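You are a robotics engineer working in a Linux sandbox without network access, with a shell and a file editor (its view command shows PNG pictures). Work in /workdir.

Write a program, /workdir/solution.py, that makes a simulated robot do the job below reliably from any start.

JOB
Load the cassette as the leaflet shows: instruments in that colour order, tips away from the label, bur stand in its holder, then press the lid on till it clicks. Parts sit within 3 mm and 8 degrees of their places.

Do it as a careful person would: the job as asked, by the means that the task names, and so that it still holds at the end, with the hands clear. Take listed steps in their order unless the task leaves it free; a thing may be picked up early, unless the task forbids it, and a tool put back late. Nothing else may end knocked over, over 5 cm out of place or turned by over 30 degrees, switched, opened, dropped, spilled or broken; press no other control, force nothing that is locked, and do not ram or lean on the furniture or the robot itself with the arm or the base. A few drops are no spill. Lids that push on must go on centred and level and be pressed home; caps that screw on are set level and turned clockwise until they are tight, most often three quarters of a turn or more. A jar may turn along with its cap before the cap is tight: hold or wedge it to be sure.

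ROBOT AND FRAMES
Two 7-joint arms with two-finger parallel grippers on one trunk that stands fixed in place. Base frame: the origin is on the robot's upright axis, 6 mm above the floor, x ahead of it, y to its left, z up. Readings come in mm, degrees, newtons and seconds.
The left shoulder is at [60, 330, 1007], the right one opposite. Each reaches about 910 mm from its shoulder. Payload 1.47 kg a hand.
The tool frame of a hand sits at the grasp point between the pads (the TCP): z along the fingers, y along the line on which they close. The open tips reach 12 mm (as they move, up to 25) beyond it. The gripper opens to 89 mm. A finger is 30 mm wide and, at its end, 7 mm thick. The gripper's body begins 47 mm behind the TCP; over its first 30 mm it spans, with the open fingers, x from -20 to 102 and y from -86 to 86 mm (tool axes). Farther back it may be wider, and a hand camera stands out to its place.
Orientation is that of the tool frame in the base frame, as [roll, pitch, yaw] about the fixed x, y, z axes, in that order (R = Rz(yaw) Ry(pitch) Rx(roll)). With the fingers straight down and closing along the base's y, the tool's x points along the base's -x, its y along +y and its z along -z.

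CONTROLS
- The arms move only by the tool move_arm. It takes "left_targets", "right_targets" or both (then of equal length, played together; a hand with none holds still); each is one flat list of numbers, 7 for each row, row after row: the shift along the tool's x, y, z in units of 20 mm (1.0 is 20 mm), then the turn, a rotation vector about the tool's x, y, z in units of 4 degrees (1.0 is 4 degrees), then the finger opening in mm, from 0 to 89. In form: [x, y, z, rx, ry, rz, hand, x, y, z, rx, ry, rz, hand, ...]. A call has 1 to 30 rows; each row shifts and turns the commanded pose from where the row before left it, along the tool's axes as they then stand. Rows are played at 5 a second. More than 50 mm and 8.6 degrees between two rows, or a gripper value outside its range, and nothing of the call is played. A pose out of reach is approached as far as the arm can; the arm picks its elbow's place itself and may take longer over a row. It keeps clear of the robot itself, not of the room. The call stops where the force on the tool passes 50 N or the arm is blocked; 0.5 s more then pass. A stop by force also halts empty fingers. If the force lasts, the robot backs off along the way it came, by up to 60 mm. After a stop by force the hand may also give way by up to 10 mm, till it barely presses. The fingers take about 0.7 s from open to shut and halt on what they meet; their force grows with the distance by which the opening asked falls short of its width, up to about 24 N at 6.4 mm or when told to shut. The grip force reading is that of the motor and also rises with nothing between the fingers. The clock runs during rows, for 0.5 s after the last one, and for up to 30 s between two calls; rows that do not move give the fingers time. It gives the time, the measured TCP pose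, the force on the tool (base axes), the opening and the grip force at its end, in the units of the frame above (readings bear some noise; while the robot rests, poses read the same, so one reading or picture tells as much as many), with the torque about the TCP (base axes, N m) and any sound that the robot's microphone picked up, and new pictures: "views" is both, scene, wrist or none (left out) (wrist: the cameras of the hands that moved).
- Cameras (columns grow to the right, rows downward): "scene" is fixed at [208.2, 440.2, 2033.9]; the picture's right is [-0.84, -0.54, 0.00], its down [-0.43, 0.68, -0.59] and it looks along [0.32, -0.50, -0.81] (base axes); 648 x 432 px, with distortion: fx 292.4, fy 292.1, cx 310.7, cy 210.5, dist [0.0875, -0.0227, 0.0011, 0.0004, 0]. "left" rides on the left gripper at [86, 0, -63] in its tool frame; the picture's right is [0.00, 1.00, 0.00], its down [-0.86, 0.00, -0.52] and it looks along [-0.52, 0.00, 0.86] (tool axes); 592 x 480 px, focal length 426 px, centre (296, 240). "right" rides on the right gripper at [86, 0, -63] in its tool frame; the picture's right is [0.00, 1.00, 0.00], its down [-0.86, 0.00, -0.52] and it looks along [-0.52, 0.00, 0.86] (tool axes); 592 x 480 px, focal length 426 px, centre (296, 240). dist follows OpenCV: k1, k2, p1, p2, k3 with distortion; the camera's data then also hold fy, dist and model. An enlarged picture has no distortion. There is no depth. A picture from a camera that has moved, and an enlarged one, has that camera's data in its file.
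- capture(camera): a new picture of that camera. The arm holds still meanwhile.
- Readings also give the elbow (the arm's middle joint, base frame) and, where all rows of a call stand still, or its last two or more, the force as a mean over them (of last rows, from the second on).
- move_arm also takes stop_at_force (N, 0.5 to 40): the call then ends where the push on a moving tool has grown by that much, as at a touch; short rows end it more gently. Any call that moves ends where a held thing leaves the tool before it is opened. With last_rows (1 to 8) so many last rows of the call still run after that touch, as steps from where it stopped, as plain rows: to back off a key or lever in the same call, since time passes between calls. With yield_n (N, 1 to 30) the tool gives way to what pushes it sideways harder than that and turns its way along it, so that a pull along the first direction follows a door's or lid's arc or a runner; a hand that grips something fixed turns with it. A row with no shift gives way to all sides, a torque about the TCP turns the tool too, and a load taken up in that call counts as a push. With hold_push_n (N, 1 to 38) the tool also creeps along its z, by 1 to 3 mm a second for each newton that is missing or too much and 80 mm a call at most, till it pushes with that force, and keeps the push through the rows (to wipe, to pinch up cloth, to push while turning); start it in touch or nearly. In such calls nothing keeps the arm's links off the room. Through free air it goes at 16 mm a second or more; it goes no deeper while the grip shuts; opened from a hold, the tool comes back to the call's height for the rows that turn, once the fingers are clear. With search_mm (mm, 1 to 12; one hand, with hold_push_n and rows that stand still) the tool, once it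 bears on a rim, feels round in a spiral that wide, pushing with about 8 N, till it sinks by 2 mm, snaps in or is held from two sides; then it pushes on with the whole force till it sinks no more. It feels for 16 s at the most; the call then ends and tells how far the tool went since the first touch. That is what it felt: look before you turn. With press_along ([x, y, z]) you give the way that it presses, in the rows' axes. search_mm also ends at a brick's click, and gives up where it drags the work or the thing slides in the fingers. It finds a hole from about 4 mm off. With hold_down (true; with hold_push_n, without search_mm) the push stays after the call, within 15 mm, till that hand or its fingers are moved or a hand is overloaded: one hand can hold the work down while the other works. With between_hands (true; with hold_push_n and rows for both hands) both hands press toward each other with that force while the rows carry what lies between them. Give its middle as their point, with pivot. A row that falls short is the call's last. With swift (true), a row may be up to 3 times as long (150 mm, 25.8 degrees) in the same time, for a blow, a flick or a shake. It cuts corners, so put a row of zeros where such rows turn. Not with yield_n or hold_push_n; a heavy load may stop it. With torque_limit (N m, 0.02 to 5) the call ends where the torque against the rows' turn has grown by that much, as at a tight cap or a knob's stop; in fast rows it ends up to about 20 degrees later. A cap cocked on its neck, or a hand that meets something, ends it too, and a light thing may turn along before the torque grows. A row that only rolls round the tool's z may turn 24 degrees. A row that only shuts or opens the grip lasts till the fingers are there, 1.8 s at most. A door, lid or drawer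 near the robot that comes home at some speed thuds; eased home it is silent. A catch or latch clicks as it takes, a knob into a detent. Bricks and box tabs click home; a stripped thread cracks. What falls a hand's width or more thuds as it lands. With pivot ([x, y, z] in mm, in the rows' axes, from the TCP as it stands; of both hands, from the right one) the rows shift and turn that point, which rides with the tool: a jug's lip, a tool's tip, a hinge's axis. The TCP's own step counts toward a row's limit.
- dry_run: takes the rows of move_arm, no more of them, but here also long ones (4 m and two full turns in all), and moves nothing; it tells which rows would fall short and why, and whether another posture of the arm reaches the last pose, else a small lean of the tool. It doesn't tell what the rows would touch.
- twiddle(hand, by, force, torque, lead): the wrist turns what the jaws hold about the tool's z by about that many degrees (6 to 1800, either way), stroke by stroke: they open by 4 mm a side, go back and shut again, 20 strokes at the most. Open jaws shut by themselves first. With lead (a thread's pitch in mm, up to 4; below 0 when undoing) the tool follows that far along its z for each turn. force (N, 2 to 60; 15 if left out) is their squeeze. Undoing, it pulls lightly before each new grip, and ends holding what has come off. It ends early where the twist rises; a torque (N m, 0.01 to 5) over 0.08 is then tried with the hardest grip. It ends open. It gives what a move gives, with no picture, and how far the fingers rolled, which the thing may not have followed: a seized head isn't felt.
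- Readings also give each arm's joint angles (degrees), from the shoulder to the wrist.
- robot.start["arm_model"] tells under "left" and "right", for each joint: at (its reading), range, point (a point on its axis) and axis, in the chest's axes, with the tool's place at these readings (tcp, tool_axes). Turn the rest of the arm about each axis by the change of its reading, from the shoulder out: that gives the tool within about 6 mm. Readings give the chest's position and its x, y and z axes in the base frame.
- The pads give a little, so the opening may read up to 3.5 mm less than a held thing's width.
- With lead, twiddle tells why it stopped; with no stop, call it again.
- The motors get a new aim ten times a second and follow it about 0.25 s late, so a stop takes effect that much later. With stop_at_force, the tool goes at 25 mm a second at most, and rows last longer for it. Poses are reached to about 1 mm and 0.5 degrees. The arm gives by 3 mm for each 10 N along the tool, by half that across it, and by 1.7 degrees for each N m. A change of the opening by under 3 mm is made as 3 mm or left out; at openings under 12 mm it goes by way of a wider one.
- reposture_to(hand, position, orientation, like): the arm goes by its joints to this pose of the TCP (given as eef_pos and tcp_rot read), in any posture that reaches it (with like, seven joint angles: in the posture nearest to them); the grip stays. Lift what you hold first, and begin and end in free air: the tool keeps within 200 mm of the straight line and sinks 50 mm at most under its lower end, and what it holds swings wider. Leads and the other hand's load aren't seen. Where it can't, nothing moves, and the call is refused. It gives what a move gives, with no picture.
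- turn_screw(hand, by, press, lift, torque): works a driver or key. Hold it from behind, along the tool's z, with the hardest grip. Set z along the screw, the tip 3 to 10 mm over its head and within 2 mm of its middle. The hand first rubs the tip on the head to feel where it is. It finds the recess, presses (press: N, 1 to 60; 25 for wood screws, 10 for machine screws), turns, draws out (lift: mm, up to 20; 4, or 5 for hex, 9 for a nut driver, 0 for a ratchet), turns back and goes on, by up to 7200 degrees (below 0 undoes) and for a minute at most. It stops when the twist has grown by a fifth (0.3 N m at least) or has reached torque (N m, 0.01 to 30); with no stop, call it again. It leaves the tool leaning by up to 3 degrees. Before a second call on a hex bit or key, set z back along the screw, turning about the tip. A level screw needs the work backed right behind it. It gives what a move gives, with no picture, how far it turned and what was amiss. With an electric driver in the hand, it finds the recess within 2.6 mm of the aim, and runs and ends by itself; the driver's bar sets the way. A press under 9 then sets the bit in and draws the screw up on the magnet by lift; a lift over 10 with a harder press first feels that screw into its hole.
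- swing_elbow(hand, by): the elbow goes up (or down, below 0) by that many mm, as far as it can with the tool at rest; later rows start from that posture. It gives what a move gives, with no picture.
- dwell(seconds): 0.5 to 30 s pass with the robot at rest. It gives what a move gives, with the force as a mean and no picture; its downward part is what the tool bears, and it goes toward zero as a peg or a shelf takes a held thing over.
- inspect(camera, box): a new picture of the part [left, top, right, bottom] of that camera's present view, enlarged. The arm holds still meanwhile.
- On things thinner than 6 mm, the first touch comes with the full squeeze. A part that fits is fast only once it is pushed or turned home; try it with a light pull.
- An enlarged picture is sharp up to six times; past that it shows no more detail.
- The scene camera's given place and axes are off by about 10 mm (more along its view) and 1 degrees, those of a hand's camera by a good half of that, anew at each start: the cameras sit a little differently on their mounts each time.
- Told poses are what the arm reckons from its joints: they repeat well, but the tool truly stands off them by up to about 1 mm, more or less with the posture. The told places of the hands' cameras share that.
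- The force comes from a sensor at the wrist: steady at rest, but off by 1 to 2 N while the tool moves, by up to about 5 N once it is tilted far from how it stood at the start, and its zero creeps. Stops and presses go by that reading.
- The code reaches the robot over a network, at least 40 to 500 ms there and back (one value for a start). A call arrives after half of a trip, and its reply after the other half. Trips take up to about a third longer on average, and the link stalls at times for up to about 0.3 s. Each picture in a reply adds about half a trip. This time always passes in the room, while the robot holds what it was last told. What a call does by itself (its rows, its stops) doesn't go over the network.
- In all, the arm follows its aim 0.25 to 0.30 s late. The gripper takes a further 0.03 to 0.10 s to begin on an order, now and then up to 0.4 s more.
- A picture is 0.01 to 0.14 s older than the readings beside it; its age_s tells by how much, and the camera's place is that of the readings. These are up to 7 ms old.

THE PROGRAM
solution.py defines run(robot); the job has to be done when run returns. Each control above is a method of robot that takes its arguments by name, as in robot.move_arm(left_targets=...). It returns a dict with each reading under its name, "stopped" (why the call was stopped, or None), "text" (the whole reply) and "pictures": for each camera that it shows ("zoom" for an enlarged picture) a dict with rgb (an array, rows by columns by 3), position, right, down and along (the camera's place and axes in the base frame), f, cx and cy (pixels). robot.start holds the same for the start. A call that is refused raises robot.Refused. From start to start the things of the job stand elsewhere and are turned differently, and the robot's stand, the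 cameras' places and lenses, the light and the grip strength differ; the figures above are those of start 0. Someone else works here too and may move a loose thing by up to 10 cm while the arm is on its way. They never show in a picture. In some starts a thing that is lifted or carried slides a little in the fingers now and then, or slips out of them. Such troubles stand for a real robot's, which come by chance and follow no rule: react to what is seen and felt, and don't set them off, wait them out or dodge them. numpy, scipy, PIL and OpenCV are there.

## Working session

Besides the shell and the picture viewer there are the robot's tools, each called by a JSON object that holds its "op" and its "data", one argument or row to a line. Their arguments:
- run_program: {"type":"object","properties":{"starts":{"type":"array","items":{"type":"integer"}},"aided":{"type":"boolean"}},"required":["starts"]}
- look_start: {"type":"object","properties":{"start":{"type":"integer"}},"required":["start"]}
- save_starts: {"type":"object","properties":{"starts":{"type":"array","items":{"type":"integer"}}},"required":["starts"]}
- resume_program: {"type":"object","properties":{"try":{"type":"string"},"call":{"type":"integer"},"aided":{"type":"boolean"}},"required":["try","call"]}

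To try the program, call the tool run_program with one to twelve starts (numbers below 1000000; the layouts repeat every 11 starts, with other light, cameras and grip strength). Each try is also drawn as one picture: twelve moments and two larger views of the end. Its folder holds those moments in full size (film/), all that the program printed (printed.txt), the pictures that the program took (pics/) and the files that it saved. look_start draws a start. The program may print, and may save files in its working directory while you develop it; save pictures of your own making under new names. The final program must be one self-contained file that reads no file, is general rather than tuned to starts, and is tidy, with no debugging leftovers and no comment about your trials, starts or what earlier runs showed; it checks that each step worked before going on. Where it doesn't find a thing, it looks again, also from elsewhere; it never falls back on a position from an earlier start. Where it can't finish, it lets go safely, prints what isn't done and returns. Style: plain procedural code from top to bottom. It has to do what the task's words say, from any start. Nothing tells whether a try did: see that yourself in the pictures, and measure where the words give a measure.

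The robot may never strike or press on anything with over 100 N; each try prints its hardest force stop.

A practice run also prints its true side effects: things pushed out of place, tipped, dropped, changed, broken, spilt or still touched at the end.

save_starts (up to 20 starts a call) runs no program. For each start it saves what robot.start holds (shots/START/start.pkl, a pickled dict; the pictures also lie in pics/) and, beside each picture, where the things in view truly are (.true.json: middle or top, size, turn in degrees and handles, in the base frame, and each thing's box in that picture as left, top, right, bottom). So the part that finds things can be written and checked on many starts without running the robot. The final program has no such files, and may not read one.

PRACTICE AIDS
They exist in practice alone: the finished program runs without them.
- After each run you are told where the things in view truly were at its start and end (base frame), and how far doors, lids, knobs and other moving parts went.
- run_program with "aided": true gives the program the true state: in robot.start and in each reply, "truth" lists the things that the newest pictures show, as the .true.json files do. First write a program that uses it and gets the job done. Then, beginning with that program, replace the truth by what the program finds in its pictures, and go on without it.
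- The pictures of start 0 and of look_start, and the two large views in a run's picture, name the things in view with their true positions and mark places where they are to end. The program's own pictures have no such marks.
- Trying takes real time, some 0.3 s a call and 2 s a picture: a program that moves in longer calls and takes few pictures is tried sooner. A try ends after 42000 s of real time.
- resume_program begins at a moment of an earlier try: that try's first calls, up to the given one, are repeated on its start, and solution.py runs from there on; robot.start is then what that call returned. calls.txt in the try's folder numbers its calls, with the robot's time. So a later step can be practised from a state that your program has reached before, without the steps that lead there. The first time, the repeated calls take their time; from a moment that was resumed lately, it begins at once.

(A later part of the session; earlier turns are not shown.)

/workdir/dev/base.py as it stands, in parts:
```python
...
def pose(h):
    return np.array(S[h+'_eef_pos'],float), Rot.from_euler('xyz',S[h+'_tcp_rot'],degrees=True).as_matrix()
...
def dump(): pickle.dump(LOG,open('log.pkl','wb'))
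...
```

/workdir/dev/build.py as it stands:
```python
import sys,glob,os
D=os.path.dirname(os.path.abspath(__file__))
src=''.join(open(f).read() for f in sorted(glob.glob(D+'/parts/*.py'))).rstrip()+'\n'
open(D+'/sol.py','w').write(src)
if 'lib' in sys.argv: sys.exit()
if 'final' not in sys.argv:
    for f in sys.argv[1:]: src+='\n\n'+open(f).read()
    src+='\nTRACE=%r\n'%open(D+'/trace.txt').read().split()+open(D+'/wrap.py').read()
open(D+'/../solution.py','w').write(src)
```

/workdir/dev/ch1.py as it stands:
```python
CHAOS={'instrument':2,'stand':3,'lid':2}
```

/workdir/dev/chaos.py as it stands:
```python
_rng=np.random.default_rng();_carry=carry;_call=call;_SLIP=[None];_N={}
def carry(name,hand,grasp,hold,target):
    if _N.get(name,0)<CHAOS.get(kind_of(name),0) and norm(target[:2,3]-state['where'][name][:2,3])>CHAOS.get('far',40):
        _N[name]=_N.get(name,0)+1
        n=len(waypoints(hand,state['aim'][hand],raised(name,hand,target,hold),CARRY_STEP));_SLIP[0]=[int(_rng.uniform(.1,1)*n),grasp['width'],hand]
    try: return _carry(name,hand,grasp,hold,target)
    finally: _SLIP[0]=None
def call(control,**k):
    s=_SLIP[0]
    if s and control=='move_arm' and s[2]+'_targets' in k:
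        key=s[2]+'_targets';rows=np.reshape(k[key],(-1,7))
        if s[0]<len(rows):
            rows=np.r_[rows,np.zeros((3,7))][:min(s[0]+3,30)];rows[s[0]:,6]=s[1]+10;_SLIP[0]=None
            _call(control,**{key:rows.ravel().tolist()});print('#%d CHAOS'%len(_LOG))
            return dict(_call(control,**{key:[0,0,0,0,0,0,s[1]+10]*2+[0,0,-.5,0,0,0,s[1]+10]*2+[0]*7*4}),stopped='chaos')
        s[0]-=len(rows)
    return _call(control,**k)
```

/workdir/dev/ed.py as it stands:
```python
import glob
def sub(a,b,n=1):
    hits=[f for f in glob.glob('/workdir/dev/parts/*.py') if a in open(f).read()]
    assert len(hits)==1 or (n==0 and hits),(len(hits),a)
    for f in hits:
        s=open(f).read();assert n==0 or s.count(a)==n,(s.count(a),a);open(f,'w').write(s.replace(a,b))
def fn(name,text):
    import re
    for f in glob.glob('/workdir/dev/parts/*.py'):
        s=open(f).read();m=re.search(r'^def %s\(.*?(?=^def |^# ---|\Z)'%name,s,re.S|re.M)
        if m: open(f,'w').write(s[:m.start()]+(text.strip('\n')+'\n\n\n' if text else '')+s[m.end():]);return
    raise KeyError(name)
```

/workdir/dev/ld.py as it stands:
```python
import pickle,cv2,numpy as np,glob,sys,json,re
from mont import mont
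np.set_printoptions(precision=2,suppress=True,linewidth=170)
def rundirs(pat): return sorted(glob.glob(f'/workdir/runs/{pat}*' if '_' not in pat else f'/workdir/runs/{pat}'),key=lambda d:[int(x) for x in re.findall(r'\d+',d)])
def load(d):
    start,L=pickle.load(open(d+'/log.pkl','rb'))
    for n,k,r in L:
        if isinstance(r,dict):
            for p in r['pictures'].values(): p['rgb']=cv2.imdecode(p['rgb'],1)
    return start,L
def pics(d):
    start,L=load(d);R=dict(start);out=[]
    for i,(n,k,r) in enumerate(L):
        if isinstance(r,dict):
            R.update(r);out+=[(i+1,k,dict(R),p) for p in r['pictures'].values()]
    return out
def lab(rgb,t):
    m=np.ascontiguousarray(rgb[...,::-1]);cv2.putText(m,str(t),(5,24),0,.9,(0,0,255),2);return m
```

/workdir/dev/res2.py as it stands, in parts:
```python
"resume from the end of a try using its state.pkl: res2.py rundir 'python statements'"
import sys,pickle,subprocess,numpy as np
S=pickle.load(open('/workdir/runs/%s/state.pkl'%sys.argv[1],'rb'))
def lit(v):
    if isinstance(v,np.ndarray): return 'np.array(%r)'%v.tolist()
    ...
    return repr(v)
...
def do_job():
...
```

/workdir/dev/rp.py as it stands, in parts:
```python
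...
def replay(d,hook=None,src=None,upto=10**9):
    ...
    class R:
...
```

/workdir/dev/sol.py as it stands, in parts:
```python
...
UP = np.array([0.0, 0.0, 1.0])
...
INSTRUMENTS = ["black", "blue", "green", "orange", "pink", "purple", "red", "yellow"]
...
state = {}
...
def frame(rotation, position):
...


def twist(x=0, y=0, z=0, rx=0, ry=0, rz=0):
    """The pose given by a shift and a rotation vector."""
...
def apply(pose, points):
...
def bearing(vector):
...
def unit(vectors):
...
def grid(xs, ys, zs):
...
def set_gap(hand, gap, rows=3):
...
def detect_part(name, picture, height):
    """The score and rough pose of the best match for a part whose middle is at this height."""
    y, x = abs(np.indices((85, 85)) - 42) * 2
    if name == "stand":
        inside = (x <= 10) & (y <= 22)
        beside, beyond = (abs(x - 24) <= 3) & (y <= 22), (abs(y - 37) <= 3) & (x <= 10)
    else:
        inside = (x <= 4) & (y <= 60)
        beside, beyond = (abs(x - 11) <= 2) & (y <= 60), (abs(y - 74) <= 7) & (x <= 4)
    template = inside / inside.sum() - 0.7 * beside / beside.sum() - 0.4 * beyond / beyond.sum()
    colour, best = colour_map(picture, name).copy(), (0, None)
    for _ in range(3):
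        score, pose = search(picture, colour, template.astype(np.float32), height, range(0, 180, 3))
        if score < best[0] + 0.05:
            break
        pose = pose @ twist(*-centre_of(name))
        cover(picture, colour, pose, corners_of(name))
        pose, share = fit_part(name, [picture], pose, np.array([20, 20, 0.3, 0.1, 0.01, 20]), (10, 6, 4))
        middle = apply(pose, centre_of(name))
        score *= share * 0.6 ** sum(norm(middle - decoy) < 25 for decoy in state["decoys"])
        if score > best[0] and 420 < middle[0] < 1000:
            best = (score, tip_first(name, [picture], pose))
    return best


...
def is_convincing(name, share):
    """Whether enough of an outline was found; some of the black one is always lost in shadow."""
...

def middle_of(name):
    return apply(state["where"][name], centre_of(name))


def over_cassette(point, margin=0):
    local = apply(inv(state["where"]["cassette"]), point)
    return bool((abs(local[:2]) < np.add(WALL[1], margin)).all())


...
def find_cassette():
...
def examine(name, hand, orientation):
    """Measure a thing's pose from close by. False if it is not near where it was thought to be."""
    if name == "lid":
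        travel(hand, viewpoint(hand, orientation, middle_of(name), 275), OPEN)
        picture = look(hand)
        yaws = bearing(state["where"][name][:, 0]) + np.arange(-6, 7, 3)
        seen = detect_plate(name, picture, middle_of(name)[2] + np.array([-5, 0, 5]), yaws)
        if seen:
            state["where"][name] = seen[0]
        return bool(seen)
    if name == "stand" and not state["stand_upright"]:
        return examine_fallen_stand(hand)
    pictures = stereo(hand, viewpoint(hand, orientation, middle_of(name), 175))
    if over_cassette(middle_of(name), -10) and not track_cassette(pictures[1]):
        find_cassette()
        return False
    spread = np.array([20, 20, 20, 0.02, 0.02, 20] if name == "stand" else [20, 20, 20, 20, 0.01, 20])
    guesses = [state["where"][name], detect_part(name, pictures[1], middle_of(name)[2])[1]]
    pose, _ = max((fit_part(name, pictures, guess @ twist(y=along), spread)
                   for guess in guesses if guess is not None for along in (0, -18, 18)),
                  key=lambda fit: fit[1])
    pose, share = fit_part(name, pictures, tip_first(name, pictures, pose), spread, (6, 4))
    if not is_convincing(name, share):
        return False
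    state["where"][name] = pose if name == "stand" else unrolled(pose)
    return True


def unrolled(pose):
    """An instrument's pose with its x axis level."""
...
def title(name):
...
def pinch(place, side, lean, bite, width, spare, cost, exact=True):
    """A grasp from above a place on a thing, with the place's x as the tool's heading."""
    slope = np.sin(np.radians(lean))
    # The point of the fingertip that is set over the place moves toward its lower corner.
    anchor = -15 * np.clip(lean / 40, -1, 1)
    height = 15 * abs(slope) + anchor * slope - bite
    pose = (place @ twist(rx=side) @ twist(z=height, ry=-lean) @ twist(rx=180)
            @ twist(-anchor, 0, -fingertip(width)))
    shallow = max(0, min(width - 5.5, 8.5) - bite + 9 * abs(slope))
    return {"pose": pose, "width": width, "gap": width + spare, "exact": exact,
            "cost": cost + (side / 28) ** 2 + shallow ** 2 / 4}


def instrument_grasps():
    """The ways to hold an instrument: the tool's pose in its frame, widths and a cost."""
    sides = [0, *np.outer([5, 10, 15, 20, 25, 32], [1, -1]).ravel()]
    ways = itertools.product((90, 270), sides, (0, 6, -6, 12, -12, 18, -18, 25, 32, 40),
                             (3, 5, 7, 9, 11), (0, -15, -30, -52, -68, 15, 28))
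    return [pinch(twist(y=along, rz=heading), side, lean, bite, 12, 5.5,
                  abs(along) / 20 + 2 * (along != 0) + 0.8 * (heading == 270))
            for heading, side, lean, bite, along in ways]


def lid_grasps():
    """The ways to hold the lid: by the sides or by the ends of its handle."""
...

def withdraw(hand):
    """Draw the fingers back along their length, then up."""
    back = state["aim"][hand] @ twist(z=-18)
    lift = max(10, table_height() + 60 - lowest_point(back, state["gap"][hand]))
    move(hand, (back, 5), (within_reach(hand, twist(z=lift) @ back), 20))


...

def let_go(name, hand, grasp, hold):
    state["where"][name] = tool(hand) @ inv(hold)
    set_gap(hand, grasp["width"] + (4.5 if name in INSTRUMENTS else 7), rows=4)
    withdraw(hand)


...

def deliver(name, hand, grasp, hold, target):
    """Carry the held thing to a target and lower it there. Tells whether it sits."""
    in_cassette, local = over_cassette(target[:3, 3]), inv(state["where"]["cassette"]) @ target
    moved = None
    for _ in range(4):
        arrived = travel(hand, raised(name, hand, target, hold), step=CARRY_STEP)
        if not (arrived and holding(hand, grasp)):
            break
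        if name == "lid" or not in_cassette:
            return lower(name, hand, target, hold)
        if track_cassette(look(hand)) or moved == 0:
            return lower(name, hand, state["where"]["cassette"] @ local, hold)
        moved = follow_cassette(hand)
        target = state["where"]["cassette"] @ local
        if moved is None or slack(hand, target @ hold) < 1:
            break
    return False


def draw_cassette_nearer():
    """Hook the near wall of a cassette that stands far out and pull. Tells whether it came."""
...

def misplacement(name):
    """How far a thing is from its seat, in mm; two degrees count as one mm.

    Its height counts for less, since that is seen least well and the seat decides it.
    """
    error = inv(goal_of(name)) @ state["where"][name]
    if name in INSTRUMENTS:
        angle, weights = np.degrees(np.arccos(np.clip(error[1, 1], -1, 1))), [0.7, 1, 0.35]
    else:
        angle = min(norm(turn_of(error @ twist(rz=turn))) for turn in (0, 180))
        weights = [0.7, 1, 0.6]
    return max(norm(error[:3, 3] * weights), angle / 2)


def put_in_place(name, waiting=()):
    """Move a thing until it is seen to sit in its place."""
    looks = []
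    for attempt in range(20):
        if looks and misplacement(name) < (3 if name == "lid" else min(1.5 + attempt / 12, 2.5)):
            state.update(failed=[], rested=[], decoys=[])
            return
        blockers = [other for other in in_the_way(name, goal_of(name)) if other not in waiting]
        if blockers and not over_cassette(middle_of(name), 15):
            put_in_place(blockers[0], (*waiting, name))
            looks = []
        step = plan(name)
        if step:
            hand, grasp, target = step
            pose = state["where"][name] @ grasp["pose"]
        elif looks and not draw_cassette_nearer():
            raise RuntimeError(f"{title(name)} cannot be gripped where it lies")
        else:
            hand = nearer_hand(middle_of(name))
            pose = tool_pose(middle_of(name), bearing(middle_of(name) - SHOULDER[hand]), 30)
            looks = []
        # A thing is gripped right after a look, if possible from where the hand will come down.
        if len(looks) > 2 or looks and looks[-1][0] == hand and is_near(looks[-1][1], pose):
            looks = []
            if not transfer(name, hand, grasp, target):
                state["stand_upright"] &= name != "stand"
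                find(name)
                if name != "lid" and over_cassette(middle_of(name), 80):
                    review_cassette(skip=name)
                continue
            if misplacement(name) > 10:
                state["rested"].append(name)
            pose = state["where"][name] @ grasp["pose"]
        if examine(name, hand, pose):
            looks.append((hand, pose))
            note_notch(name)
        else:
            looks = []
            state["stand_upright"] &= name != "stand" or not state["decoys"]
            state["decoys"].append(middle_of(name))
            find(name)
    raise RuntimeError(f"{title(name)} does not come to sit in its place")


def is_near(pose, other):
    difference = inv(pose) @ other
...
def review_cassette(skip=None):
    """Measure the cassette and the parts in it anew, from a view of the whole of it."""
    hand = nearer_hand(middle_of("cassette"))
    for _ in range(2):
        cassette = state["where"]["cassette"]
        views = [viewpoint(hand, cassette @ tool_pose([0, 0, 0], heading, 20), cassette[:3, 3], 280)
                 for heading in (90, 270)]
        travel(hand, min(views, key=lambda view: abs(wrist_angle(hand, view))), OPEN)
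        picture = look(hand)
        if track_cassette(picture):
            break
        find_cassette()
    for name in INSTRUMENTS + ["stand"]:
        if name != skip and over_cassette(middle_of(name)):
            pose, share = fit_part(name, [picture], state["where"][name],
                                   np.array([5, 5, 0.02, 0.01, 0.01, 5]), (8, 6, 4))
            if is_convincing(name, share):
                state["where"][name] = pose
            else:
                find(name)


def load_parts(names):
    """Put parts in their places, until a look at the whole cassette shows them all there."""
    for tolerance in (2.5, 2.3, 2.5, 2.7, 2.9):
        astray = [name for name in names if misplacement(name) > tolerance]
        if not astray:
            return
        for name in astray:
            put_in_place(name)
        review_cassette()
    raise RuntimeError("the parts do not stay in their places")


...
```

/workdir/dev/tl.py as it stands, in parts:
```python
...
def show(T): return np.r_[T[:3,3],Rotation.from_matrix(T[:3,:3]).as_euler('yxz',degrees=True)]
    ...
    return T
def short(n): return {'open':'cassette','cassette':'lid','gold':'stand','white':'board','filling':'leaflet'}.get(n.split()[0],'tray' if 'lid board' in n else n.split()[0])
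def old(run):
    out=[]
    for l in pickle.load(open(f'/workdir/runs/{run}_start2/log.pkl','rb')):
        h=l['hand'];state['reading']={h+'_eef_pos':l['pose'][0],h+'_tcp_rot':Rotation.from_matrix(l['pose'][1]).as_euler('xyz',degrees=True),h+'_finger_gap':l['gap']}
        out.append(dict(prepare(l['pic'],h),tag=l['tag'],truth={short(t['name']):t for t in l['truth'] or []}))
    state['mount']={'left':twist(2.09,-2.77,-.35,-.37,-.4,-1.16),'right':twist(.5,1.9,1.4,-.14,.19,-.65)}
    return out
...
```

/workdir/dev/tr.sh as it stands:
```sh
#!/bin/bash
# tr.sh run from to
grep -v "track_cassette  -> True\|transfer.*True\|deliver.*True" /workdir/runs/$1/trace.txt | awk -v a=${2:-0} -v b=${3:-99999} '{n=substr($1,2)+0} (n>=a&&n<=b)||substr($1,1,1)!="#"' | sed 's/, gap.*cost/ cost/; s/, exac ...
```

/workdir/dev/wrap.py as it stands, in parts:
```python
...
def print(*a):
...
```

```bash
cd /workdir/dev && cat > t30.py <<'EOF'
from tl import *
from rp import replay
HALF=dict(blue=0,yellow=.5,green=.5,orange=1.5,red=2,purple=2,pink=.5,black=.5)
out=[]
def hook(G,R):
    ex=G['examine'];st=G['stereo'];last=[None];rv=G['review_cassette']
    def stereo(*a): last[0]=st(*a);return last[0]
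    def truth(name):
        T={short(t['name']):t for t in LOG[R.i-1][2].get('truth') or []}
        if name not in T or 'cassette' not in T: return
        C=G['state']['where']['cassette'];return apply(inv(twist(*T['cassette']['centre'],rz=bearing(C[:,0]))),T[name]['centre'])[1]+HALF[name]
    def examine(name,hand,o):
        r=ex(name,hand,o);S=G['state']
        if r and name in INSTRUMENTS and G['over_cassette'](G['middle_of'](name)) and G['misplacement'](name)<8 and truth(name) is not None:
            g=G['goal_of'](name);l=inv(g)@S['where'][name]
            p2,sh=G['fit_part'](name,last[0],g@twist(y=l[1,3]),np.array([20,20,.01,.01,.01,20]),(6,4))
            out.append(('ex',d[-8:],name,hand,truth(name),show(l),show(inv(g)@p2),sh))
        return r
    def review(skip=None):
        rv(skip);S=G['state']
        for name in INSTRUMENTS:
            if name!=skip and G['misplacement'](name)<8 and truth(name) is not None:
                l=inv(G['goal_of'](name))@S['where'][name];out.append(('rv',d[-8:],name,'',truth(name),show(l),show(l),1))
    G.update(examine=examine,stereo=stereo,review_cassette=review)
for d in [x for r in sys.argv[2:] for x in rundirs(r)]:
    LOG=pickle.load(open(d+'/log.pkl','rb'))[1]
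    try: replay(d,hook)
    except Exception as e: print(d,repr(e))
pickle.dump(out,open('/tmp/ex%s.pkl'%sys.argv[1],'wb'))
EOF
(timeout 570 python3 t30.py a 017 >/tmp/a.log 2>&1 &  timeout 570 python3 t30.py b 018 016_start0 016_start3 016_start4 016_start5 >/tmp/b.log 2>&1; wait); cat /tmp/a.log /tmp/b.log; ls /workdir/runs | grep 016
```

```text
The cassette is loaded and its lid has clicked home.
The cassette is loaded and its lid has clicked home.
Stopped: the bur stand cannot be gripped where it lies. Not done: loading the bur stand, closing the lid.
The cassette is loaded and its lid has clicked home.
Stopped: the bur stand cannot be gripped where it lies. Not done: loading the bur stand, closing the lid.
The cassette is loaded and its lid has clicked home.
DRAW True [688.05 -69.33 752.69]
DRAW True [648.01 -73.8  752.7 ]
Stopped: the bur stand cannot be gripped where it lies. Not done: loading the bur stand, closing the lid.
DRAW True [644.24 111.22 754.21]
DRAW True [602.71 108.31 753.94]
The cassette is loaded and its lid has clicked home.
The cassette is loaded and its lid has clicked home.
016_start1
016_start10
016_start2
016_start3
016_start6
016_start7
016_start8
016_start9
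```

```bash
cd /workdir/dev && cat > t31.py <<'EOF'
import pickle,numpy as np
np.set_printoptions(precision=1,suppress=True,linewidth=200)
O=pickle.load(open('/tmp/exa.pkl','rb'))+pickle.load(open('/tmp/exb.pkl','rb'))
for kind in('ex','rv'):
  for nm in 'blue yellow green orange red purple pink black'.split():
    A=[o for o in O if o[0]==kind and o[2]==nm];t=np.array([o[4] for o in A]);a=np.array([o[5] for o in A]);b=np.array([o[6] for o in A])
    f=lambda v:'%5.1f±%.1f(%.1f)'%(v.mean(),v.std(),abs(v).max())
    print(kind,nm[:4],len(A),'truth',f(t),'free',f(a[:,1]-t),'snap',f(b[:,1]-t),'x',f(a[:,0]),'z',f(a[:,2]),'pitch',f(a[:,4]),'yaw',f(a[:,5]),'sh %.2f'%min(o[7] for o in A))
EOF
python3 t31.py
```

```text
ex blue 9 truth  -0.2±0.9(1.4) free   0.3±0.7(1.3) snap   0.1±0.8(1.7) x  -0.0±0.4(0.8) z   0.4±0.6(1.1) pitch   0.0±0.2(0.4) yaw   0.0±0.4(0.9) sh 0.68
ex yell 9 truth   0.2±0.6(1.2) free  -0.3±0.6(1.8) snap  -0.5±0.7(2.3) x  -0.2±0.2(0.5) z   0.6±0.7(1.6) pitch   0.0±0.3(0.5) yaw   0.0±0.4(0.9) sh 0.77
ex gree 9 truth   0.7±0.9(2.1) free  -0.1±0.6(1.0) snap  -0.3±0.6(1.5) x  -0.1±0.4(0.6) z   0.7±0.6(1.5) pitch   0.1±0.2(0.4) yaw   0.1±0.4(0.9) sh 0.72
ex oran 9 truth   0.4±0.8(1.4) free  -0.1±0.6(1.0) snap  -0.3±0.6(1.4) x  -0.3±0.5(0.8) z   0.5±0.5(1.3) pitch   0.0±0.2(0.4) yaw   0.2±0.4(0.9) sh 0.81
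ex red 9 truth  -0.3±0.7(1.2) free   0.3±0.3(0.9) snap   0.1±0.4(0.7) x   0.1±0.5(0.8) z   0.9±0.5(1.7) pitch   0.2±0.3(0.5) yaw  -0.0±0.5(1.1) sh 0.80
ex purp 10 truth   0.1±0.9(2.3) free   0.2±0.6(1.4) snap  -0.0±0.6(1.1) x  -0.1±0.3(0.5) z   0.7±0.4(1.3) pitch   0.2±0.2(0.5) yaw   0.0±0.4(0.8) sh 0.79
ex pink 9 truth   0.2±0.6(1.0) free   0.2±0.5(1.5) snap  -0.0±0.6(1.4) x  -0.2±0.2(0.4) z   0.7±0.5(1.5) pitch   0.1±0.2(0.3) yaw   0.1±0.5(0.9) sh 0.73
ex blac 13 truth   0.4±1.8(5.9) free   0.0±1.7(5.6) snap  -0.1±1.5(4.8) x   0.1±0.5(1.0) z   1.7±1.4(4.2) pitch   1.0±1.1(3.1) yaw   0.2±0.4(1.2) sh 0.34
rv blue 17 truth  -0.3±0.9(2.3) free   0.2±0.5(1.8) snap   0.2±0.5(1.8) x  -0.3±0.7(1.3) z   0.2±0.7(1.1) pitch  -0.0±0.2(0.4) yaw  -0.1±0.4(1.0) sh 1.00
rv yell 17 truth   0.2±0.5(1.3) free  -0.1±0.3(1.0) snap  -0.1±0.3(1.0) x  -0.4±0.3(0.8) z   0.3±0.7(1.6) pitch  -0.1±0.3(0.5) yaw  -0.1±0.4(0.9) sh 1.00
rv gree 16 truth   0.8±1.0(3.0) free  -0.1±0.5(1.5) snap  -0.1±0.5(1.5) x  -0.1±0.4(0.8) z   0.6±0.6(1.5) pitch   0.1±0.2(0.4) yaw   0.1±0.4(0.7) sh 1.00
rv oran 16 truth   0.3±0.7(1.4) free   0.1±0.3(0.6) snap   0.1±0.3(0.6) x  -0.2±0.4(0.6) z   0.5±0.5(1.3) pitch   0.0±0.2(0.4) yaw   0.1±0.3(0.8) sh 1.00
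rv red 16 truth  -0.2±0.6(1.2) free   0.1±0.4(0.8) snap   0.1±0.4(0.8) x  -0.2±0.4(0.7) z   0.9±0.5(1.7) pitch   0.1±0.3(0.5) yaw  -0.1±0.5(0.9) sh 1.00
rv purp 16 truth   0.2±0.6(1.3) free  -0.2±0.3(0.7) snap  -0.2±0.3(0.7) x  -0.4±0.5(1.1) z   0.6±0.4(1.3) pitch   0.2±0.2(0.5) yaw   0.1±0.4(0.6) sh 1.00
rv pink 16 truth   0.3±0.4(0.7) free   0.1±0.2(0.4) snap   0.1±0.2(0.4) x  -0.0±0.2(0.7) z   0.7±0.5(1.5) pitch   0.1±0.2(0.3) yaw   0.0±0.5(1.0) sh 1.00
rv blac 15 truth   0.2±0.7(1.2) free   0.1±0.5(1.0) snap   0.1±0.5(1.0) x  -0.4±0.4(1.1) z   1.3±1.0(3.7) pitch   0.6±0.8(3.1) yaw   0.2±0.4(1.3) sh 1.00
```

```bash
cd /workdir/dev && cat > /tmp/e3.py <<'EOF'
from ed import *
fn('instrument_grasps','''def instrument_grasps():
    """The ways to hold an instrument. Shallow, narrow ones fit between two close neighbours."""
    sides = [0, *np.outer([5, 10, 15, 20, 25, 32], [1, -1]).ravel()]
    holds = [*itertools.product(sides, (0, 6, -6, 12, -12, 18, -18, 25, 32, 40),
                                (3, 5, 7, 9, 11), [5.5]),
             *itertools.product(sides[:5], (0, 6, -6, 12, -12, 18, 25), (2, 3, 4, 5.5), [3])]
    return [pinch(twist(y=along, rz=heading), side, lean, bite, 12, spare,
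                  abs(along) / 20 + 2 * (along != 0) + 0.8 * (heading == 270) + 5 * (spare < 5))
            for heading in (90, 270) for along in (0, -15, -30, -52, -68, 15, 28)
            for side, lean, bite, spare in holds]
''')
sub('''    """A grasp from above a place on a thing, with the place's x as the tool's heading."""''','''    """A grasp from above a place on a thing: the tool's pose in its frame, widths and a cost."""''')
fn('unrolled','''def settled(name, pose):
    """A part's pose as it rests: an instrument's x is level, and notches line it up."""
    if name == "stand":
        return pose
    for slot in map(goal_of, INSTRUMENTS):
        local = inv(slot) @ pose
        if (abs(apply(local, grid([0], [-30, 30], [0]))) < [3, 50, 7]).all():
            return slot @ twist(y=local[1, 3], rz=180 * (local[1, 1] < 0))
    across = unit(np.cross(pose[:3, 1], UP))
    return frame(np.c_[across, pose[:3, 1], np.cross(across, pose[:3, 1])], pose[:3, 3])
''')
sub('''pose if name == "stand" else unrolled(pose)''','''settled(name, pose)''')
sub('''            if is_convincing(name, share):
                state["where"][name] = pose
''','''            if is_convincing(name, share):
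                state["where"][name] = settled(name, pose)
''')
sub('''    set_gap(hand, grasp["width"] + (4.5 if name in INSTRUMENTS else 7), rows=4)''','''    set_gap(hand, min(grasp["gap"], grasp["width"] + (4.5 if name in INSTRUMENTS else 7)), rows=4)''')
sub('''    withdraw(hand)
    find_cassette()
    return middle_of''','''    withdraw(hand)
    review_cassette()
    return middle_of''')
sub('''    let_go(name, hand, grasp, hold)
    find_cassette()
''','''    let_go(name, hand, grasp, hold)
    review_cassette(skip=name)
''')
sub('''        blockers = [other for other in in_the_way''','''        if name == "lid" and not over_cassette(middle_of(name), 100):
            load_parts(state["order"] + ["stand"])
        blockers = [other for other in in_the_way''')
sub('''        elif looks and not draw_cassette_nearer():''','''        elif looks and misplacement(name) < 3:
            return
        elif looks and not draw_cassette_nearer():''')
EOF
PYTHONPATH=. python3 /tmp/e3.py; python3 res2.py 019_start7;  tail -3 /workdir/runs/019_start7/calls.txt | cut -c1-150
```

```text
405 776.9 s capture
406 798.7 s move_arm
407 798.7 s capture
```

```bash
cd /workdir/dev && cat > /tmp/e4.py <<'EOF'
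from ed import *
sub('''            state.update(failed=[], rested=[], decoys=[])
            return
''','''            break
''')
sub('''        elif looks and misplacement(name) < 3:
            return
''','''        elif looks and misplacement(name) < 2.9:
            break
''')
sub('''    raise RuntimeError(f"{title(name)} does not come to sit in its place")
''','''    else:
        raise RuntimeError(f"{title(name)} does not come to sit in its place")
    state.update(failed=[], rested=[], decoys=[])
''')
EOF
PYTHONPATH=. python3 /tmp/e4.py; python3 res2.py 019_start7 "review_cassette()"
```

```text
(no output)
```

{"op": "resume_program", "data": {
  "try": "019_start7",
  "call": 406,
  "aided": true
}}

```text
start 7: the program ran to its end; ended at 1101 s after 146 calls; force stops 0; side effects: none; picture: runs/020_start7/film.png
truly, at the start (base frame, mm): open instrument cassette middle [729.0, -64.0, 765.0], turned -78.0 degrees; blue mouth mirror middle [719.0, -351.0, 767.0], turned 175.0 degrees; yellow dental probe middle [627.0, -342.0, 767.0], turned -5.0 degrees; green gum probe middle [781.0, -356.0, 767.0], turned 175.0 degrees; orange spoon excavator middle [565.0, -336.0, 768.0], turned 175.0 degrees; red filling plugger middle [658.0, -347.0, 768.0], turned -5.0 degrees; purple ball burnisher middle [750.0, -355.0, 768.0], turned -5.0 degrees; pink hand scaler middle [596.0, -339.0, 768.0], turned 175.0 degrees; black cement spatula middle [689.0, -348.0, 768.0], turned 175.0 degrees; gold bur stand middle [912.0, -380.0, 761.0], turned -148.0 degrees; cassette lid middle [750.0, 234.0, 767.0], turned -4.0 degrees; white instrument board middle [698.0, -348.0, 759.0], turned -95.0 degrees
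truly, at the end (base frame, mm): open instrument cassette middle [607.0, -73.0, 765.0], turned -75.0 degrees; blue mouth mirror middle [578.0, 31.0, 766.0], turned -74.0 degrees; yellow dental probe middle [585.0, 7.0, 766.0], turned -74.0 degrees; green gum probe middle [591.0, -18.0, 766.0], turned -74.0 degrees; orange spoon excavator middle [597.0, -41.0, 767.0], turned -74.0 degrees; red filling plugger middle [604.0, -66.0, 767.0], turned -74.0 degrees; purple ball burnisher middle [612.0, -89.0, 767.0], turned -75.0 degrees; pink hand scaler middle [618.0, -113.0, 767.0], turned -74.0 degrees; black cement spatula middle [624.0, -137.0, 767.0], turned -75.0 degrees; gold bur stand middle [635.0, -173.0, 768.0], turned 106.0 degrees; cassette lid middle [607.0, -73.0, 787.0], turned -75.0 degrees; white instrument board middle [697.0, -349.0, 759.0], turned -95.0 degrees; teal t-shirt middle [884.0, 635.0, 750.0], its own corners (two of the hem, then the upper outer ends) [[621.0, 457.0, 750.0], [627.0, 822.0, 751.0], [1016.0, 907.0, 751.0], [1006.0, 358.0, 751.0]], the middle of its top edge [1108.0, 631.0, 750.0], 100% lying open
The cassette is loaded and its lid has clicked home.
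END t 1101.0 calls 146 cpu 83
```

```bash
cd /workdir/dev && ./tr.sh 020_start7 | grep -v "mis .* -> [0]\.\|fit_mount\|lower.*True\|examine.*True\| row " | head -70; python3 ev.py 020
```

```text
#3 review_cassette  -> None 
#3 mis yellow -> 5.26 
#3 mis green -> 6.11 
#3 mis orange -> 4.07 
#3 mis red -> 3.05 
#3 mis purple -> 2.06 
#3 mis pink -> 4.22 
#3 mis black -> 5.28 
#3 plan yellow -> (left, {pose:<-0.0 0.0 23.0 180.0 0.0 -90.0>, width:12 cost:10.06}, <583.7 6.4 766.5 0.0 0.0 -73.8>)  [7.1s]
#8 mis yellow -> 4.97 
#8 plan yellow -> (left, {pose:<-0.0 0.0 23.0 180.0 0.0 -90.0>, width:12 cost:10.06}, <584.9 7.7 766.3 0.0 0.0 -74.2>)  [7.0s]
#13  pick_up yellow left -> <-0.0 0.1 22.9 -179.9 0.0 -90.0> 
#23 plan green -> (left, {pose:<-0.0 0.0 23.0 180.0 0.0 -90.0>, width:12 cost:10.06}, <591.5 -16.4 766.4 0.0 0.0 -74.3>)  [7.0s]
#27 mis green -> 5.93 
#27 plan green -> (left, {pose:<-0.0 0.0 23.0 180.0 0.0 -90.0>, width:12 cost:10.06}, <591.4 -16.2 766.6 0.0 0.0 -74.2>)  [7.6s]
#32  pick_up green left -> <-0.0 0.1 23.9 -180.0 0.0 -90.0> 
#42 mis green -> 1.13 
#42 plan orange -> (left, {pose:<-0.0 0.0 23.0 180.0 0.0 -90.0>, width:12 cost:10.06}, <598.3 -40.5 766.3 0.0 0.0 -74.2>)  [7.9s]
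#46 mis orange -> 4.10 
#46 plan orange -> (left, {pose:<-0.0 0.0 23.0 180.0 0.0 -90.0>, width:12 cost:10.06}, <598.2 -40.2 766.5 0.0 0.0 -74.1>)  [7.7s]
#51  pick_up orange left -> <-0.0 -0.1 24.3 -179.9 0.0 -90.0> 
#61 plan red -> (left, {pose:<-0.0 0.0 23.0 180.0 0.0 -90.0>, width:12 cost:10.06}, <605.0 -64.6 766.3 0.0 0.0 -74.2>)  [7.3s]
#65 mis red -> 2.57 
#65 plan red -> (left, {pose:<-0.0 0.0 23.0 180.0 0.0 -90.0>, width:12 cost:10.06}, <604.8 -64.6 766.6 0.0 0.0 -74.3>)  [7.2s]
#70  pick_up red left -> <-0.0 -0.1 23.7 179.9 0.0 -90.0> 
#80 plan pink -> (right, {pose:<-0.0 0.0 23.0 180.0 0.0 -90.0>, width:12 cost:10.06}, <617.9 -112.6 766.3 0.0 0.0 -74.4>)  [5.9s]
#85 mis pink -> 4.76 
#85 plan pink -> (right, {pose:<-0.0 0.0 23.0 180.0 0.0 -90.0>, width:12 cost:10.06}, <617.9 -112.8 766.7 0.0 0.0 -73.8>)  [6.2s]
#90  pick_up pink right -> <-0.0 0.4 23.4 -180.0 0.0 -90.0> 
#100 plan black -> (right, {pose:<3.5 -0.0 19.7 180.0 -10.0 -90.0>, width:12 cost:0.69}, <624.7 -136.6 767.0 0.0 0.0 -73.7>) 
#104 mis black -> 5.72 
#104 plan black -> (right, {pose:<3.5 -0.0 19.7 180.0 -10.0 -90.0>, width:12 cost:0.69}, <624.5 -136.7 767.1 0.0 0.0 -73.8>) 
#109  pick_up black right -> <3.5 -0.1 19.9 -179.7 -10.0 -90.0> 
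#121 review_cassette  -> None 
#121 mis purple -> 1.82 
#121 mis purple -> 1.82 
#121 mis stand -> 1.00 
#121 mis purple -> 1.82 
#121 mis stand -> 1.00 
#121 plan lid -> (left, {pose:<-0.0 -0.0 29.0 180.0 0.0 -0.0>, width:14 cost:0.00}, <606.9 -72.6 784.8 0.0 0.0 106.3>) 
#124 mis lid -> 285.77 
#124 mis purple -> 1.82 
#124 mis stand -> 1.00 
#124 plan lid -> (left, {pose:<-0.0 -0.0 29.0 180.0 0.0 -0.0>, width:14 cost:0.00}, <606.9 -72.6 784.8 0.0 0.0 106.3>) 
#129  pick_up lid left -> <0.1 -0.0 28.7 180.0 0.0 -0.0> 
#142 t=1095 move_arm STOP None HEARD snap
#144 press_lid  -> True 
The cassette is loaded and its lid has clicked home.
END t 1101.0 calls 146 cpu 83
020_start7 blu(0.0,-1.1,-1;1,0) yel(0.0,-0.0,-1;1,0) gre(0.7,-0.7,-1;1,0) ora(-0.5,0.1,0;1,0) red(0.5,0.9,0;1,0) pur(-0.3,2.7,0;0,0)!! pin(-0.5,0.8,0;1,0) bla(-0.8,0.4,0;0,0) sta(-0.2,1.2,0;1,0) lid(0.0,0.0,0;0,0) #142snap | END t 1101.0 calls 146 cpu 83
```

```bash
cd /workdir/dev && python3 - <<'EOF'
from ed import *
sub('(2.5, 2.3, 2.5, 2.7, 2.9)','(2.5, 1.8, 2.1, 2.5, 2.9)')
s=open('chaos.py').read().replace('_carry=carry','_carry=deliver').replace('def carry(','def deliver(');open('chaos.py','w').write(s)
open('ch1.py','w').write("CHAOS={'instrument':1,'stand':2,'lid':2}\n")
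EOF
python3 build.py chaos.py ch1.py
```

```text
(no output)
```

{"op": "run_program", "data": {
  "starts": [30,31,32,33],
  "aided": true
}}

```text
start 30: the program ran to its end; ended at 355 s after 150 calls; force stops 0; side effects: none; picture: runs/021_start30/film.png
truly, at the start (base frame, mm): open instrument cassette middle [687.0, 14.0, 753.0], turned -26.0 degrees; blue mouth mirror middle [701.0, -274.0, 755.0], turned 175.0 degrees; yellow dental probe middle [609.0, -266.0, 755.0], turned -5.0 degrees; green gum probe middle [763.0, -280.0, 755.0], turned 175.0 degrees; orange spoon excavator middle [547.0, -259.0, 756.0], turned 175.0 degrees; red filling plugger middle [639.0, -270.0, 756.0], turned -5.0 degrees; purple ball burnisher middle [732.0, -279.0, 756.0], turned -5.0 degrees; pink hand scaler middle [578.0, -263.0, 756.0], turned 175.0 degrees; black cement spatula middle [670.0, -271.0, 756.0], turned 175.0 degrees; gold bur stand middle [808.0, -312.0, 752.0], turned 176.0 degrees; cassette lid middle [752.0, 301.0, 755.0], turned -11.0 degrees; white instrument board middle [679.0, -272.0, 746.0], turned -95.0 degrees; blue lid board middle [752.0, 301.0, 741.0], turned -101.0 degrees
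truly, at the end (base frame, mm): open instrument cassette middle [687.0, 14.0, 753.0], turned -26.0 degrees; blue mouth mirror middle [591.0, 62.0, 754.0], turned -26.0 degrees; yellow dental probe middle [613.0, 49.0, 755.0], turned 153.0 degrees; green gum probe middle [690.0, -30.0, 747.0], turned 66.0 degrees; orange spoon excavator middle [547.0, -259.0, 756.0], turned 175.0 degrees; red filling plugger middle [639.0, -270.0, 756.0], turned -5.0 degrees; purple ball burnisher middle [732.0, -279.0, 756.0], turned -5.0 degrees; pink hand scaler middle [578.0, -263.0, 756.0], turned 175.0 degrees; black cement spatula middle [671.0, -272.0, 756.0], turned 176.0 degrees; gold bur stand middle [808.0, -312.0, 752.0], turned 176.0 degrees; cassette lid middle [752.0, 301.0, 755.0], turned -11.0 degrees; white instrument board middle [679.0, -272.0, 746.0], turned -95.0 degrees; teal t-shirt middle [890.0, 690.0, 738.0], its own corners (two of the hem, then the upper outer ends) [[621.0, 522.0, 738.0], [640.0, 886.0, 739.0], [1031.0, 958.0, 739.0], [1003.0, 409.0, 739.0]], the middle of its top edge [1114.0, 678.0, 737.0], 100% lying open; blue lid board middle [752.0, 301.0, 741.0], turned -101.0 degrees
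Stopped: the green instrument cannot be gripped where it lies. Not done: loading the instruments, loading the bur stand, closing the lid.
END t 354.7 calls 150 cpu 45

start 31: the program ran to its end; ended at 1134 s after 576 calls; force stops 0; side effects: none; picture: runs/021_start31/film.png
truly, at the start (base frame, mm): open instrument cassette middle [674.0, -42.0, 765.0], turned -102.0 degrees; blue mouth mirror middle [693.0, -348.0, 767.0], turned 179.0 degrees; yellow dental probe middle [600.0, -346.0, 767.0], turned -1.0 degrees; green gum probe middle [755.0, -349.0, 767.0], turned 179.0 degrees; orange spoon excavator middle [538.0, -344.0, 768.0], turned 179.0 degrees; red filling plugger middle [631.0, -348.0, 768.0], turned -1.0 degrees; purple ball burnisher middle [724.0, -350.0, 768.0], turned -1.0 degrees; pink hand scaler middle [569.0, -345.0, 768.0], turned 179.0 degrees; black cement spatula middle [662.0, -347.0, 768.0], turned 179.0 degrees; gold bur stand middle [923.0, -346.0, 760.0], turned -158.0 degrees; cassette lid middle [702.0, 242.0, 767.0], turned -6.0 degrees; white instrument board middle [671.0, -347.0, 758.0], turned -91.0 degrees; blue lid board middle [702.0, 242.0, 753.0], turned -96.0 degrees
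truly, at the end (base frame, mm): open instrument cassette middle [674.0, -42.0, 765.0], turned -102.0 degrees; blue mouth mirror middle [696.0, 64.0, 767.0], turned -168.0 degrees; yellow dental probe middle [689.0, 40.0, 767.0], turned 179.0 degrees; green gum probe middle [686.0, 16.0, 766.0], turned -102.0 degrees; orange spoon excavator middle [679.0, -8.0, 767.0], turned 78.0 degrees; red filling plugger middle [674.0, -33.0, 767.0], turned -101.0 degrees; purple ball burnisher middle [668.0, -57.0, 767.0], turned -101.0 degrees; pink hand scaler middle [666.0, -83.0, 767.0], turned -102.0 degrees; black cement spatula middle [659.0, -107.0, 767.0], turned 177.0 degrees; gold bur stand middle [653.0, -143.0, 767.0], turned 78.0 degrees; cassette lid middle [674.0, -42.0, 787.0], turned -102.0 degrees; white instrument board middle [671.0, -347.0, 758.0], turned -91.0 degrees; teal t-shirt middle [862.0, 645.0, 750.0], its own corners (two of the hem, then the upper outer ends) [[598.0, 469.0, 750.0], [608.0, 834.0, 751.0], [997.0, 916.0, 751.0], [982.0, 367.0, 751.0]], the middle of its top edge [1086.0, 639.0, 749.0], 100% lying open; blue lid board middle [702.0, 242.0, 753.0], turned -96.0 degrees
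The cassette is loaded and its lid has clicked home.
END t 1134.2 calls 576 cpu 126

start 32: the program ran to its end; ended at 1361 s after 583 calls; force stops 0; side effects: none; picture: runs/021_start32/film.png
truly, at the start (base frame, mm): open instrument cassette middle [684.0, -69.0, 752.0], turned 166.0 degrees; blue mouth mirror middle [681.0, -344.0, 754.0], turned 173.0 degrees; yellow dental probe middle [589.0, -333.0, 754.0], turned -7.0 degrees; green gum probe middle [743.0, -351.0, 754.0], turned 173.0 degrees; orange spoon excavator middle [527.0, -324.0, 755.0], turned 173.0 degrees; red filling plugger middle [619.0, -338.0, 755.0], turned -7.0 degrees; purple ball burnisher middle [712.0, -349.0, 755.0], turned -7.0 degrees; pink hand scaler middle [558.0, -329.0, 755.0], turned 173.0 degrees; black cement spatula middle [650.0, -340.0, 755.0], turned 173.0 degrees; gold bur stand middle [856.0, -336.0, 747.0], turned 162.0 degrees; cassette lid middle [717.0, 177.0, 754.0], turned -3.0 degrees; white instrument board middle [659.0, -341.0, 745.0], turned -97.0 degrees; blue lid board middle [717.0, 177.0, 740.0], turned -93.0 degrees
truly, at the end (base frame, mm): open instrument cassette middle [684.0, -69.0, 752.0], turned 166.0 degrees; blue mouth mirror middle [790.0, -94.0, 753.0], turned 167.0 degrees; yellow dental probe middle [764.0, -87.0, 754.0], turned 87.0 degrees; green gum probe middle [741.0, -81.0, 754.0], turned -13.0 degrees; orange spoon excavator middle [716.0, -75.0, 754.0], turned -14.0 degrees; red filling plugger middle [693.0, -69.0, 754.0], turned -13.0 degrees; purple ball burnisher middle [668.0, -62.0, 754.0], turned -13.0 degrees; pink hand scaler middle [644.0, -57.0, 754.0], turned 166.0 degrees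; black cement spatula middle [620.0, -53.0, 754.0], turned -13.0 degrees; gold bur stand middle [584.0, -44.0, 754.0], turned 166.0 degrees; cassette lid middle [684.0, -69.0, 774.0], turned -14.0 degrees; white instrument board middle [659.0, -341.0, 745.0], turned -97.0 degrees; teal t-shirt middle [879.0, 635.0, 737.0], its own corners (two of the hem, then the upper outer ends) [[610.0, 466.0, 737.0], [629.0, 831.0, 738.0], [1020.0, 902.0, 738.0], [991.0, 354.0, 738.0]], the middle of its top edge [1102.0, 623.0, 737.0], 100% lying open
The cassette is loaded and its lid has clicked home.
END t 1360.7 calls 583 cpu 171

start 33: the program ran to its end; ended at 1052 s after 433 calls; force stops 0; side effects: none; picture: runs/021_start33/film.png
truly, at the start (base frame, mm): open instrument cassette middle [686.0, 114.0, 766.0], turned 8.0 degrees; blue mouth mirror middle [707.0, -199.0, 768.0], turned -178.0 degrees; yellow dental probe middle [614.0, -203.0, 768.0], turned 2.0 degrees; green gum probe middle [769.0, -197.0, 768.0], turned -178.0 degrees; orange spoon excavator middle [552.0, -205.0, 769.0], turned -178.0 degrees; red filling plugger middle [645.0, -204.0, 769.0], turned 2.0 degrees; purple ball burnisher middle [738.0, -200.0, 769.0], turned 2.0 degrees; pink hand scaler middle [583.0, -205.0, 769.0], turned -178.0 degrees; black cement spatula middle [676.0, -201.0, 769.0], turned -178.0 degrees; gold bur stand middle [909.0, -173.0, 761.0], turned 30.0 degrees; cassette lid middle [661.0, 386.0, 768.0], turned 4.0 degrees
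truly, at the end (base frame, mm): open instrument cassette middle [686.0, 114.0, 766.0], turned 8.0 degrees; blue mouth mirror middle [578.0, 98.0, 767.0], turned 7.0 degrees; yellow dental probe middle [604.0, 101.0, 768.0], turned -97.0 degrees; green gum probe middle [629.0, 104.0, 768.0], turned -99.0 degrees; orange spoon excavator middle [653.0, 108.0, 768.0], turned -103.0 degrees; red filling plugger middle [679.0, 111.0, 768.0], turned -104.0 degrees; purple ball burnisher middle [704.0, 113.0, 768.0], turned 8.0 degrees; pink hand scaler middle [728.0, 120.0, 768.0], turned -102.0 degrees; black cement spatula middle [690.0, -185.0, 759.0], turned -91.0 degrees; gold bur stand middle [909.0, -173.0, 761.0], turned 30.0 degrees; cassette lid middle [661.0, 386.0, 768.0], turned 4.0 degrees; blue lid board middle [661.0, 386.0, 754.0], turned -86.0 degrees; teal t-shirt middle [778.0, 804.0, 751.0], its own corners (two of the hem, then the upper outer ends) [[533.0, 602.0, 751.0], [504.0, 965.0, 752.0], [883.0, 1088.0, 752.0], [926.0, 540.0, 752.0]], the middle of its top edge [1001.0, 822.0, 750.0], 100% lying open
Stopped: the black instrument cannot be gripped where it lies. Not done: loading the instruments, loading the bur stand, closing the lid.
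END t 1051.4 calls 433 cpu 126
```

```bash
cd /workdir/dev && python3 ev.py 021
```

```text
021_start30 blu(0.7,1.4,-1;-0,0) yel(1.1,-0.2,0;179,0)!! gre(79.9,-37.8,-8;92,0)!! ora(26.0,-305.2,1;-159,0)!! red(88.6,-274.5,1;21,0)!! pur(151.2,-242.1,1;21,0)!! pin(-19.4,-296.3,1;-159,0)!! bla(43.2,-263.9,1;-158,0)!! sta(147.0,-240.7,-4;22,0)!! lid(-66.6,286.6,-20;15,0)!! | END t 354.7 calls 150 cpu 45
021_start31 blu(-0.3,0.6,0;-67,0)!! yel(-0.3,-1.0,0;-80,0)!! gre(-1.2,0.8,-1;-1,0) ora(-1.3,-0.3,0;179,0)!! red(-0.8,0.2,0;0,0) pur(-1.1,-0.9,0;0,0) pin(-0.2,0.8,0;-1,0) bla(-0.3,-1.4,0;-82,0)!! sta(-0.8,-0.6,-0;-1,0) lid(0.0,0.0,0;-1,0) #572snap | END t 1134.2 calls 576 cpu 126
021_start32 blu(-0.9,0.0,-1;0,0) yel(1.0,-0.3,0;-80,0)!! gre(-0.2,-0.9,0;-180,0)!! ora(0.5,-0.0,0;179,0)!! red(-0.8,-0.1,0;-180,0)!! pur(0.2,-1.1,0;-180,0)!! pin(-0.3,-2.0,0;-1,0) bla(-1.0,-0.4,0;-180,0)!! sta(-0.9,-1.4,-0;-1,0) lid(-0.0,0.0,0;-1,0) #399DROP #438DROP #579snap | END t 1360.7 calls 583 cpu 171
021_start33 blu(-1.2,-1.9,-1;-0,0) yel(0.0,-1.8,0;-104,0)!! gre(0.2,-2.1,0;-106,0)!! ora(-0.5,-0.2,0;-110,0)!! red(0.7,-0.1,0;-111,0)!! pur(0.7,-1.3,0;1,0) pin(0.4,1.0,0;-109,0)!! bla(-101.7,-296.5,-9;-98,0)!! sta(80.1,-313.4,-8;23,0)!! lid(10.3,273.0,-20;-3,0)!! | END t 1051.4 calls 433 cpu 126
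```

```bash
cd /workdir/dev && ./tr.sh 021_start30 120 | tail -22; ./tr.sh 021_start33 400 | tail -22; cat vp.py; grep capture /workdir/runs/021_start30/calls.txt | tail -8 | tr '\n' ' '; grep capture /workdir/runs/021_start33/calls.txt | tail -8 | tr '\n' ' '
```

```text
#121 mis yellow -> 1.13 
#125 examine yellow left -> True <612.7 49.9 754.8 0.0 0.0 -26.3>
#125 mis yellow -> 1.10 
#125 plan green -> (right, {pose:<3.5 -0.0 19.7 180.0 -10.0 -90.0>, width:12 cost:0.69}, <635.6 39.8 754.8 0.0 0.0 -26.3>) 
#130 examine green right -> True <763.3 -280.9 755.5 0.0 0.1 174.9>
#130 mis green -> 292.63 
#130 plan green -> (right, {pose:<3.5 -0.0 19.7 180.0 -10.0 -90.0>, width:12 cost:0.69}, <635.6 39.8 754.8 0.0 0.0 -26.3>) 
#135  pick_up green right -> <3.4 0.0 19.3 -179.9 -10.0 -90.0> 
#136 CHAOS
#137  deliver green right -> False 
#138 transfer green right -> False 
#140 sight green -> (0.85, <689.0 -31.7 755.1 -0.0 0.0 -113.1>) 
#143 review_cassette  -> None 
#143 plan green -> (right, {pose:<9.9 -68.4 21.2 -174.0 -25.0 -90.0>, width:12 cost:11.13}, <635.5 39.9 754.8 0.0 0.0 -26.2>)  [9.9s]
#148 examine green right -> True <690.5 -31.5 747.9 -0.0 0.4 -113.5>
#148 mis green -> 69.03 
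#148 plan green -> None  [12.6s]
#148 mis green -> 69.03 
Stopped: the green instrument cannot be gripped where it lies. Not done: loading the instruments, loading the bur stand, closing the lid.
END t 354.7 calls 150 cpu 45
#406 mis black -> 322.35 
#406 plan black -> (right, {pose:<-0.0 0.0 16.0 180.0 0.0 -90.0>, width:12 cost:0.00}, <582.3 -205.0 767.7 0.0 0.0 2.1>)  [2.2s]
#411  pick_up black right -> <-0.0 -0.7 15.8 179.8 0.0 -90.0> 
#412 CHAOS
#413  deliver black right -> False 
#414 transfer black right -> False 
#416 sight black -> (0.73, <632.9 -196.3 766.6 0.0 -0.0 -90.6>) 
#416 plan black -> (right, {pose:<3.4 0.4 19.1 174.0 -10.0 -90.0>, width:12 cost:0.18}, <582.3 -205.0 767.7 0.0 0.0 2.1>)  [3.5s]
#420 examine black right -> True <631.4 -196.3 759.0 -0.0 0.2 -90.6> [1.2s]
#420 mis black -> 321.84 
#420 plan black -> (right, {pose:<4.1 0.4 23.1 174.0 -10.0 -90.0>, width:12 cost:5.06}, <582.3 -205.0 767.7 0.0 0.0 2.1>)  [8.3s]
#423 t=1017  row 6 (right hand) F
#425  pick_up black right -> None 
#425 transfer black right -> False 
#427 sight black -> (0.77, <690.1 -184.7 766.7 -0.0 -0.1 -91.2>) 
#427 plan black -> None  [10.4s]
#431 examine black right -> True <690.3 -184.9 758.9 0.0 -0.0 -90.9> [1.1s]
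#431 mis black -> 306.03 
#431 plan black -> None  [8.8s]
#431 mis black -> 306.03 
Stopped: the black instrument cannot be gripped where it lies. Not done: loading the instruments, loading the bur stand, closing the lid.
END t 1051.4 calls 433 cpu 126
"view pictures: run:call ..."
from ld import *
ims=[];C={};sc=1;cols=2
for a in sys.argv[1:]:
    if ':' not in a: cols=int(a);sc=2/cols;continue
    run,cs=a.split(':')
    if run not in C: C[run]={p[0]:p[3] for p in pics(rundirs(run)[0])}
    ims+=[lab(C[run][int(c)]['rgb'],c) for c in cs.split(',')]
mont(ims,cols,'/tmp/a.png',sc*.9)
125 273.9 s capture 128 282.4 s capture 130 283.9 s capture 140 305.1 s capture 143 315.3 s capture 146 335.0 s capture 148 336.4 s capture 150 354.8 s capture 406 967.2 s capture 416 992.8 s capture 418 999.7 s capture 420 1001.5 s capture 427 1022.6 s capture 429 1036.1 s capture 431 1037.9 s capture 433 1051.6 s capture 
```

```bash
cd /workdir/dev && python3 vp.py 021_start30:140,148 021_start33:420,431
```

```text
(no output)
```

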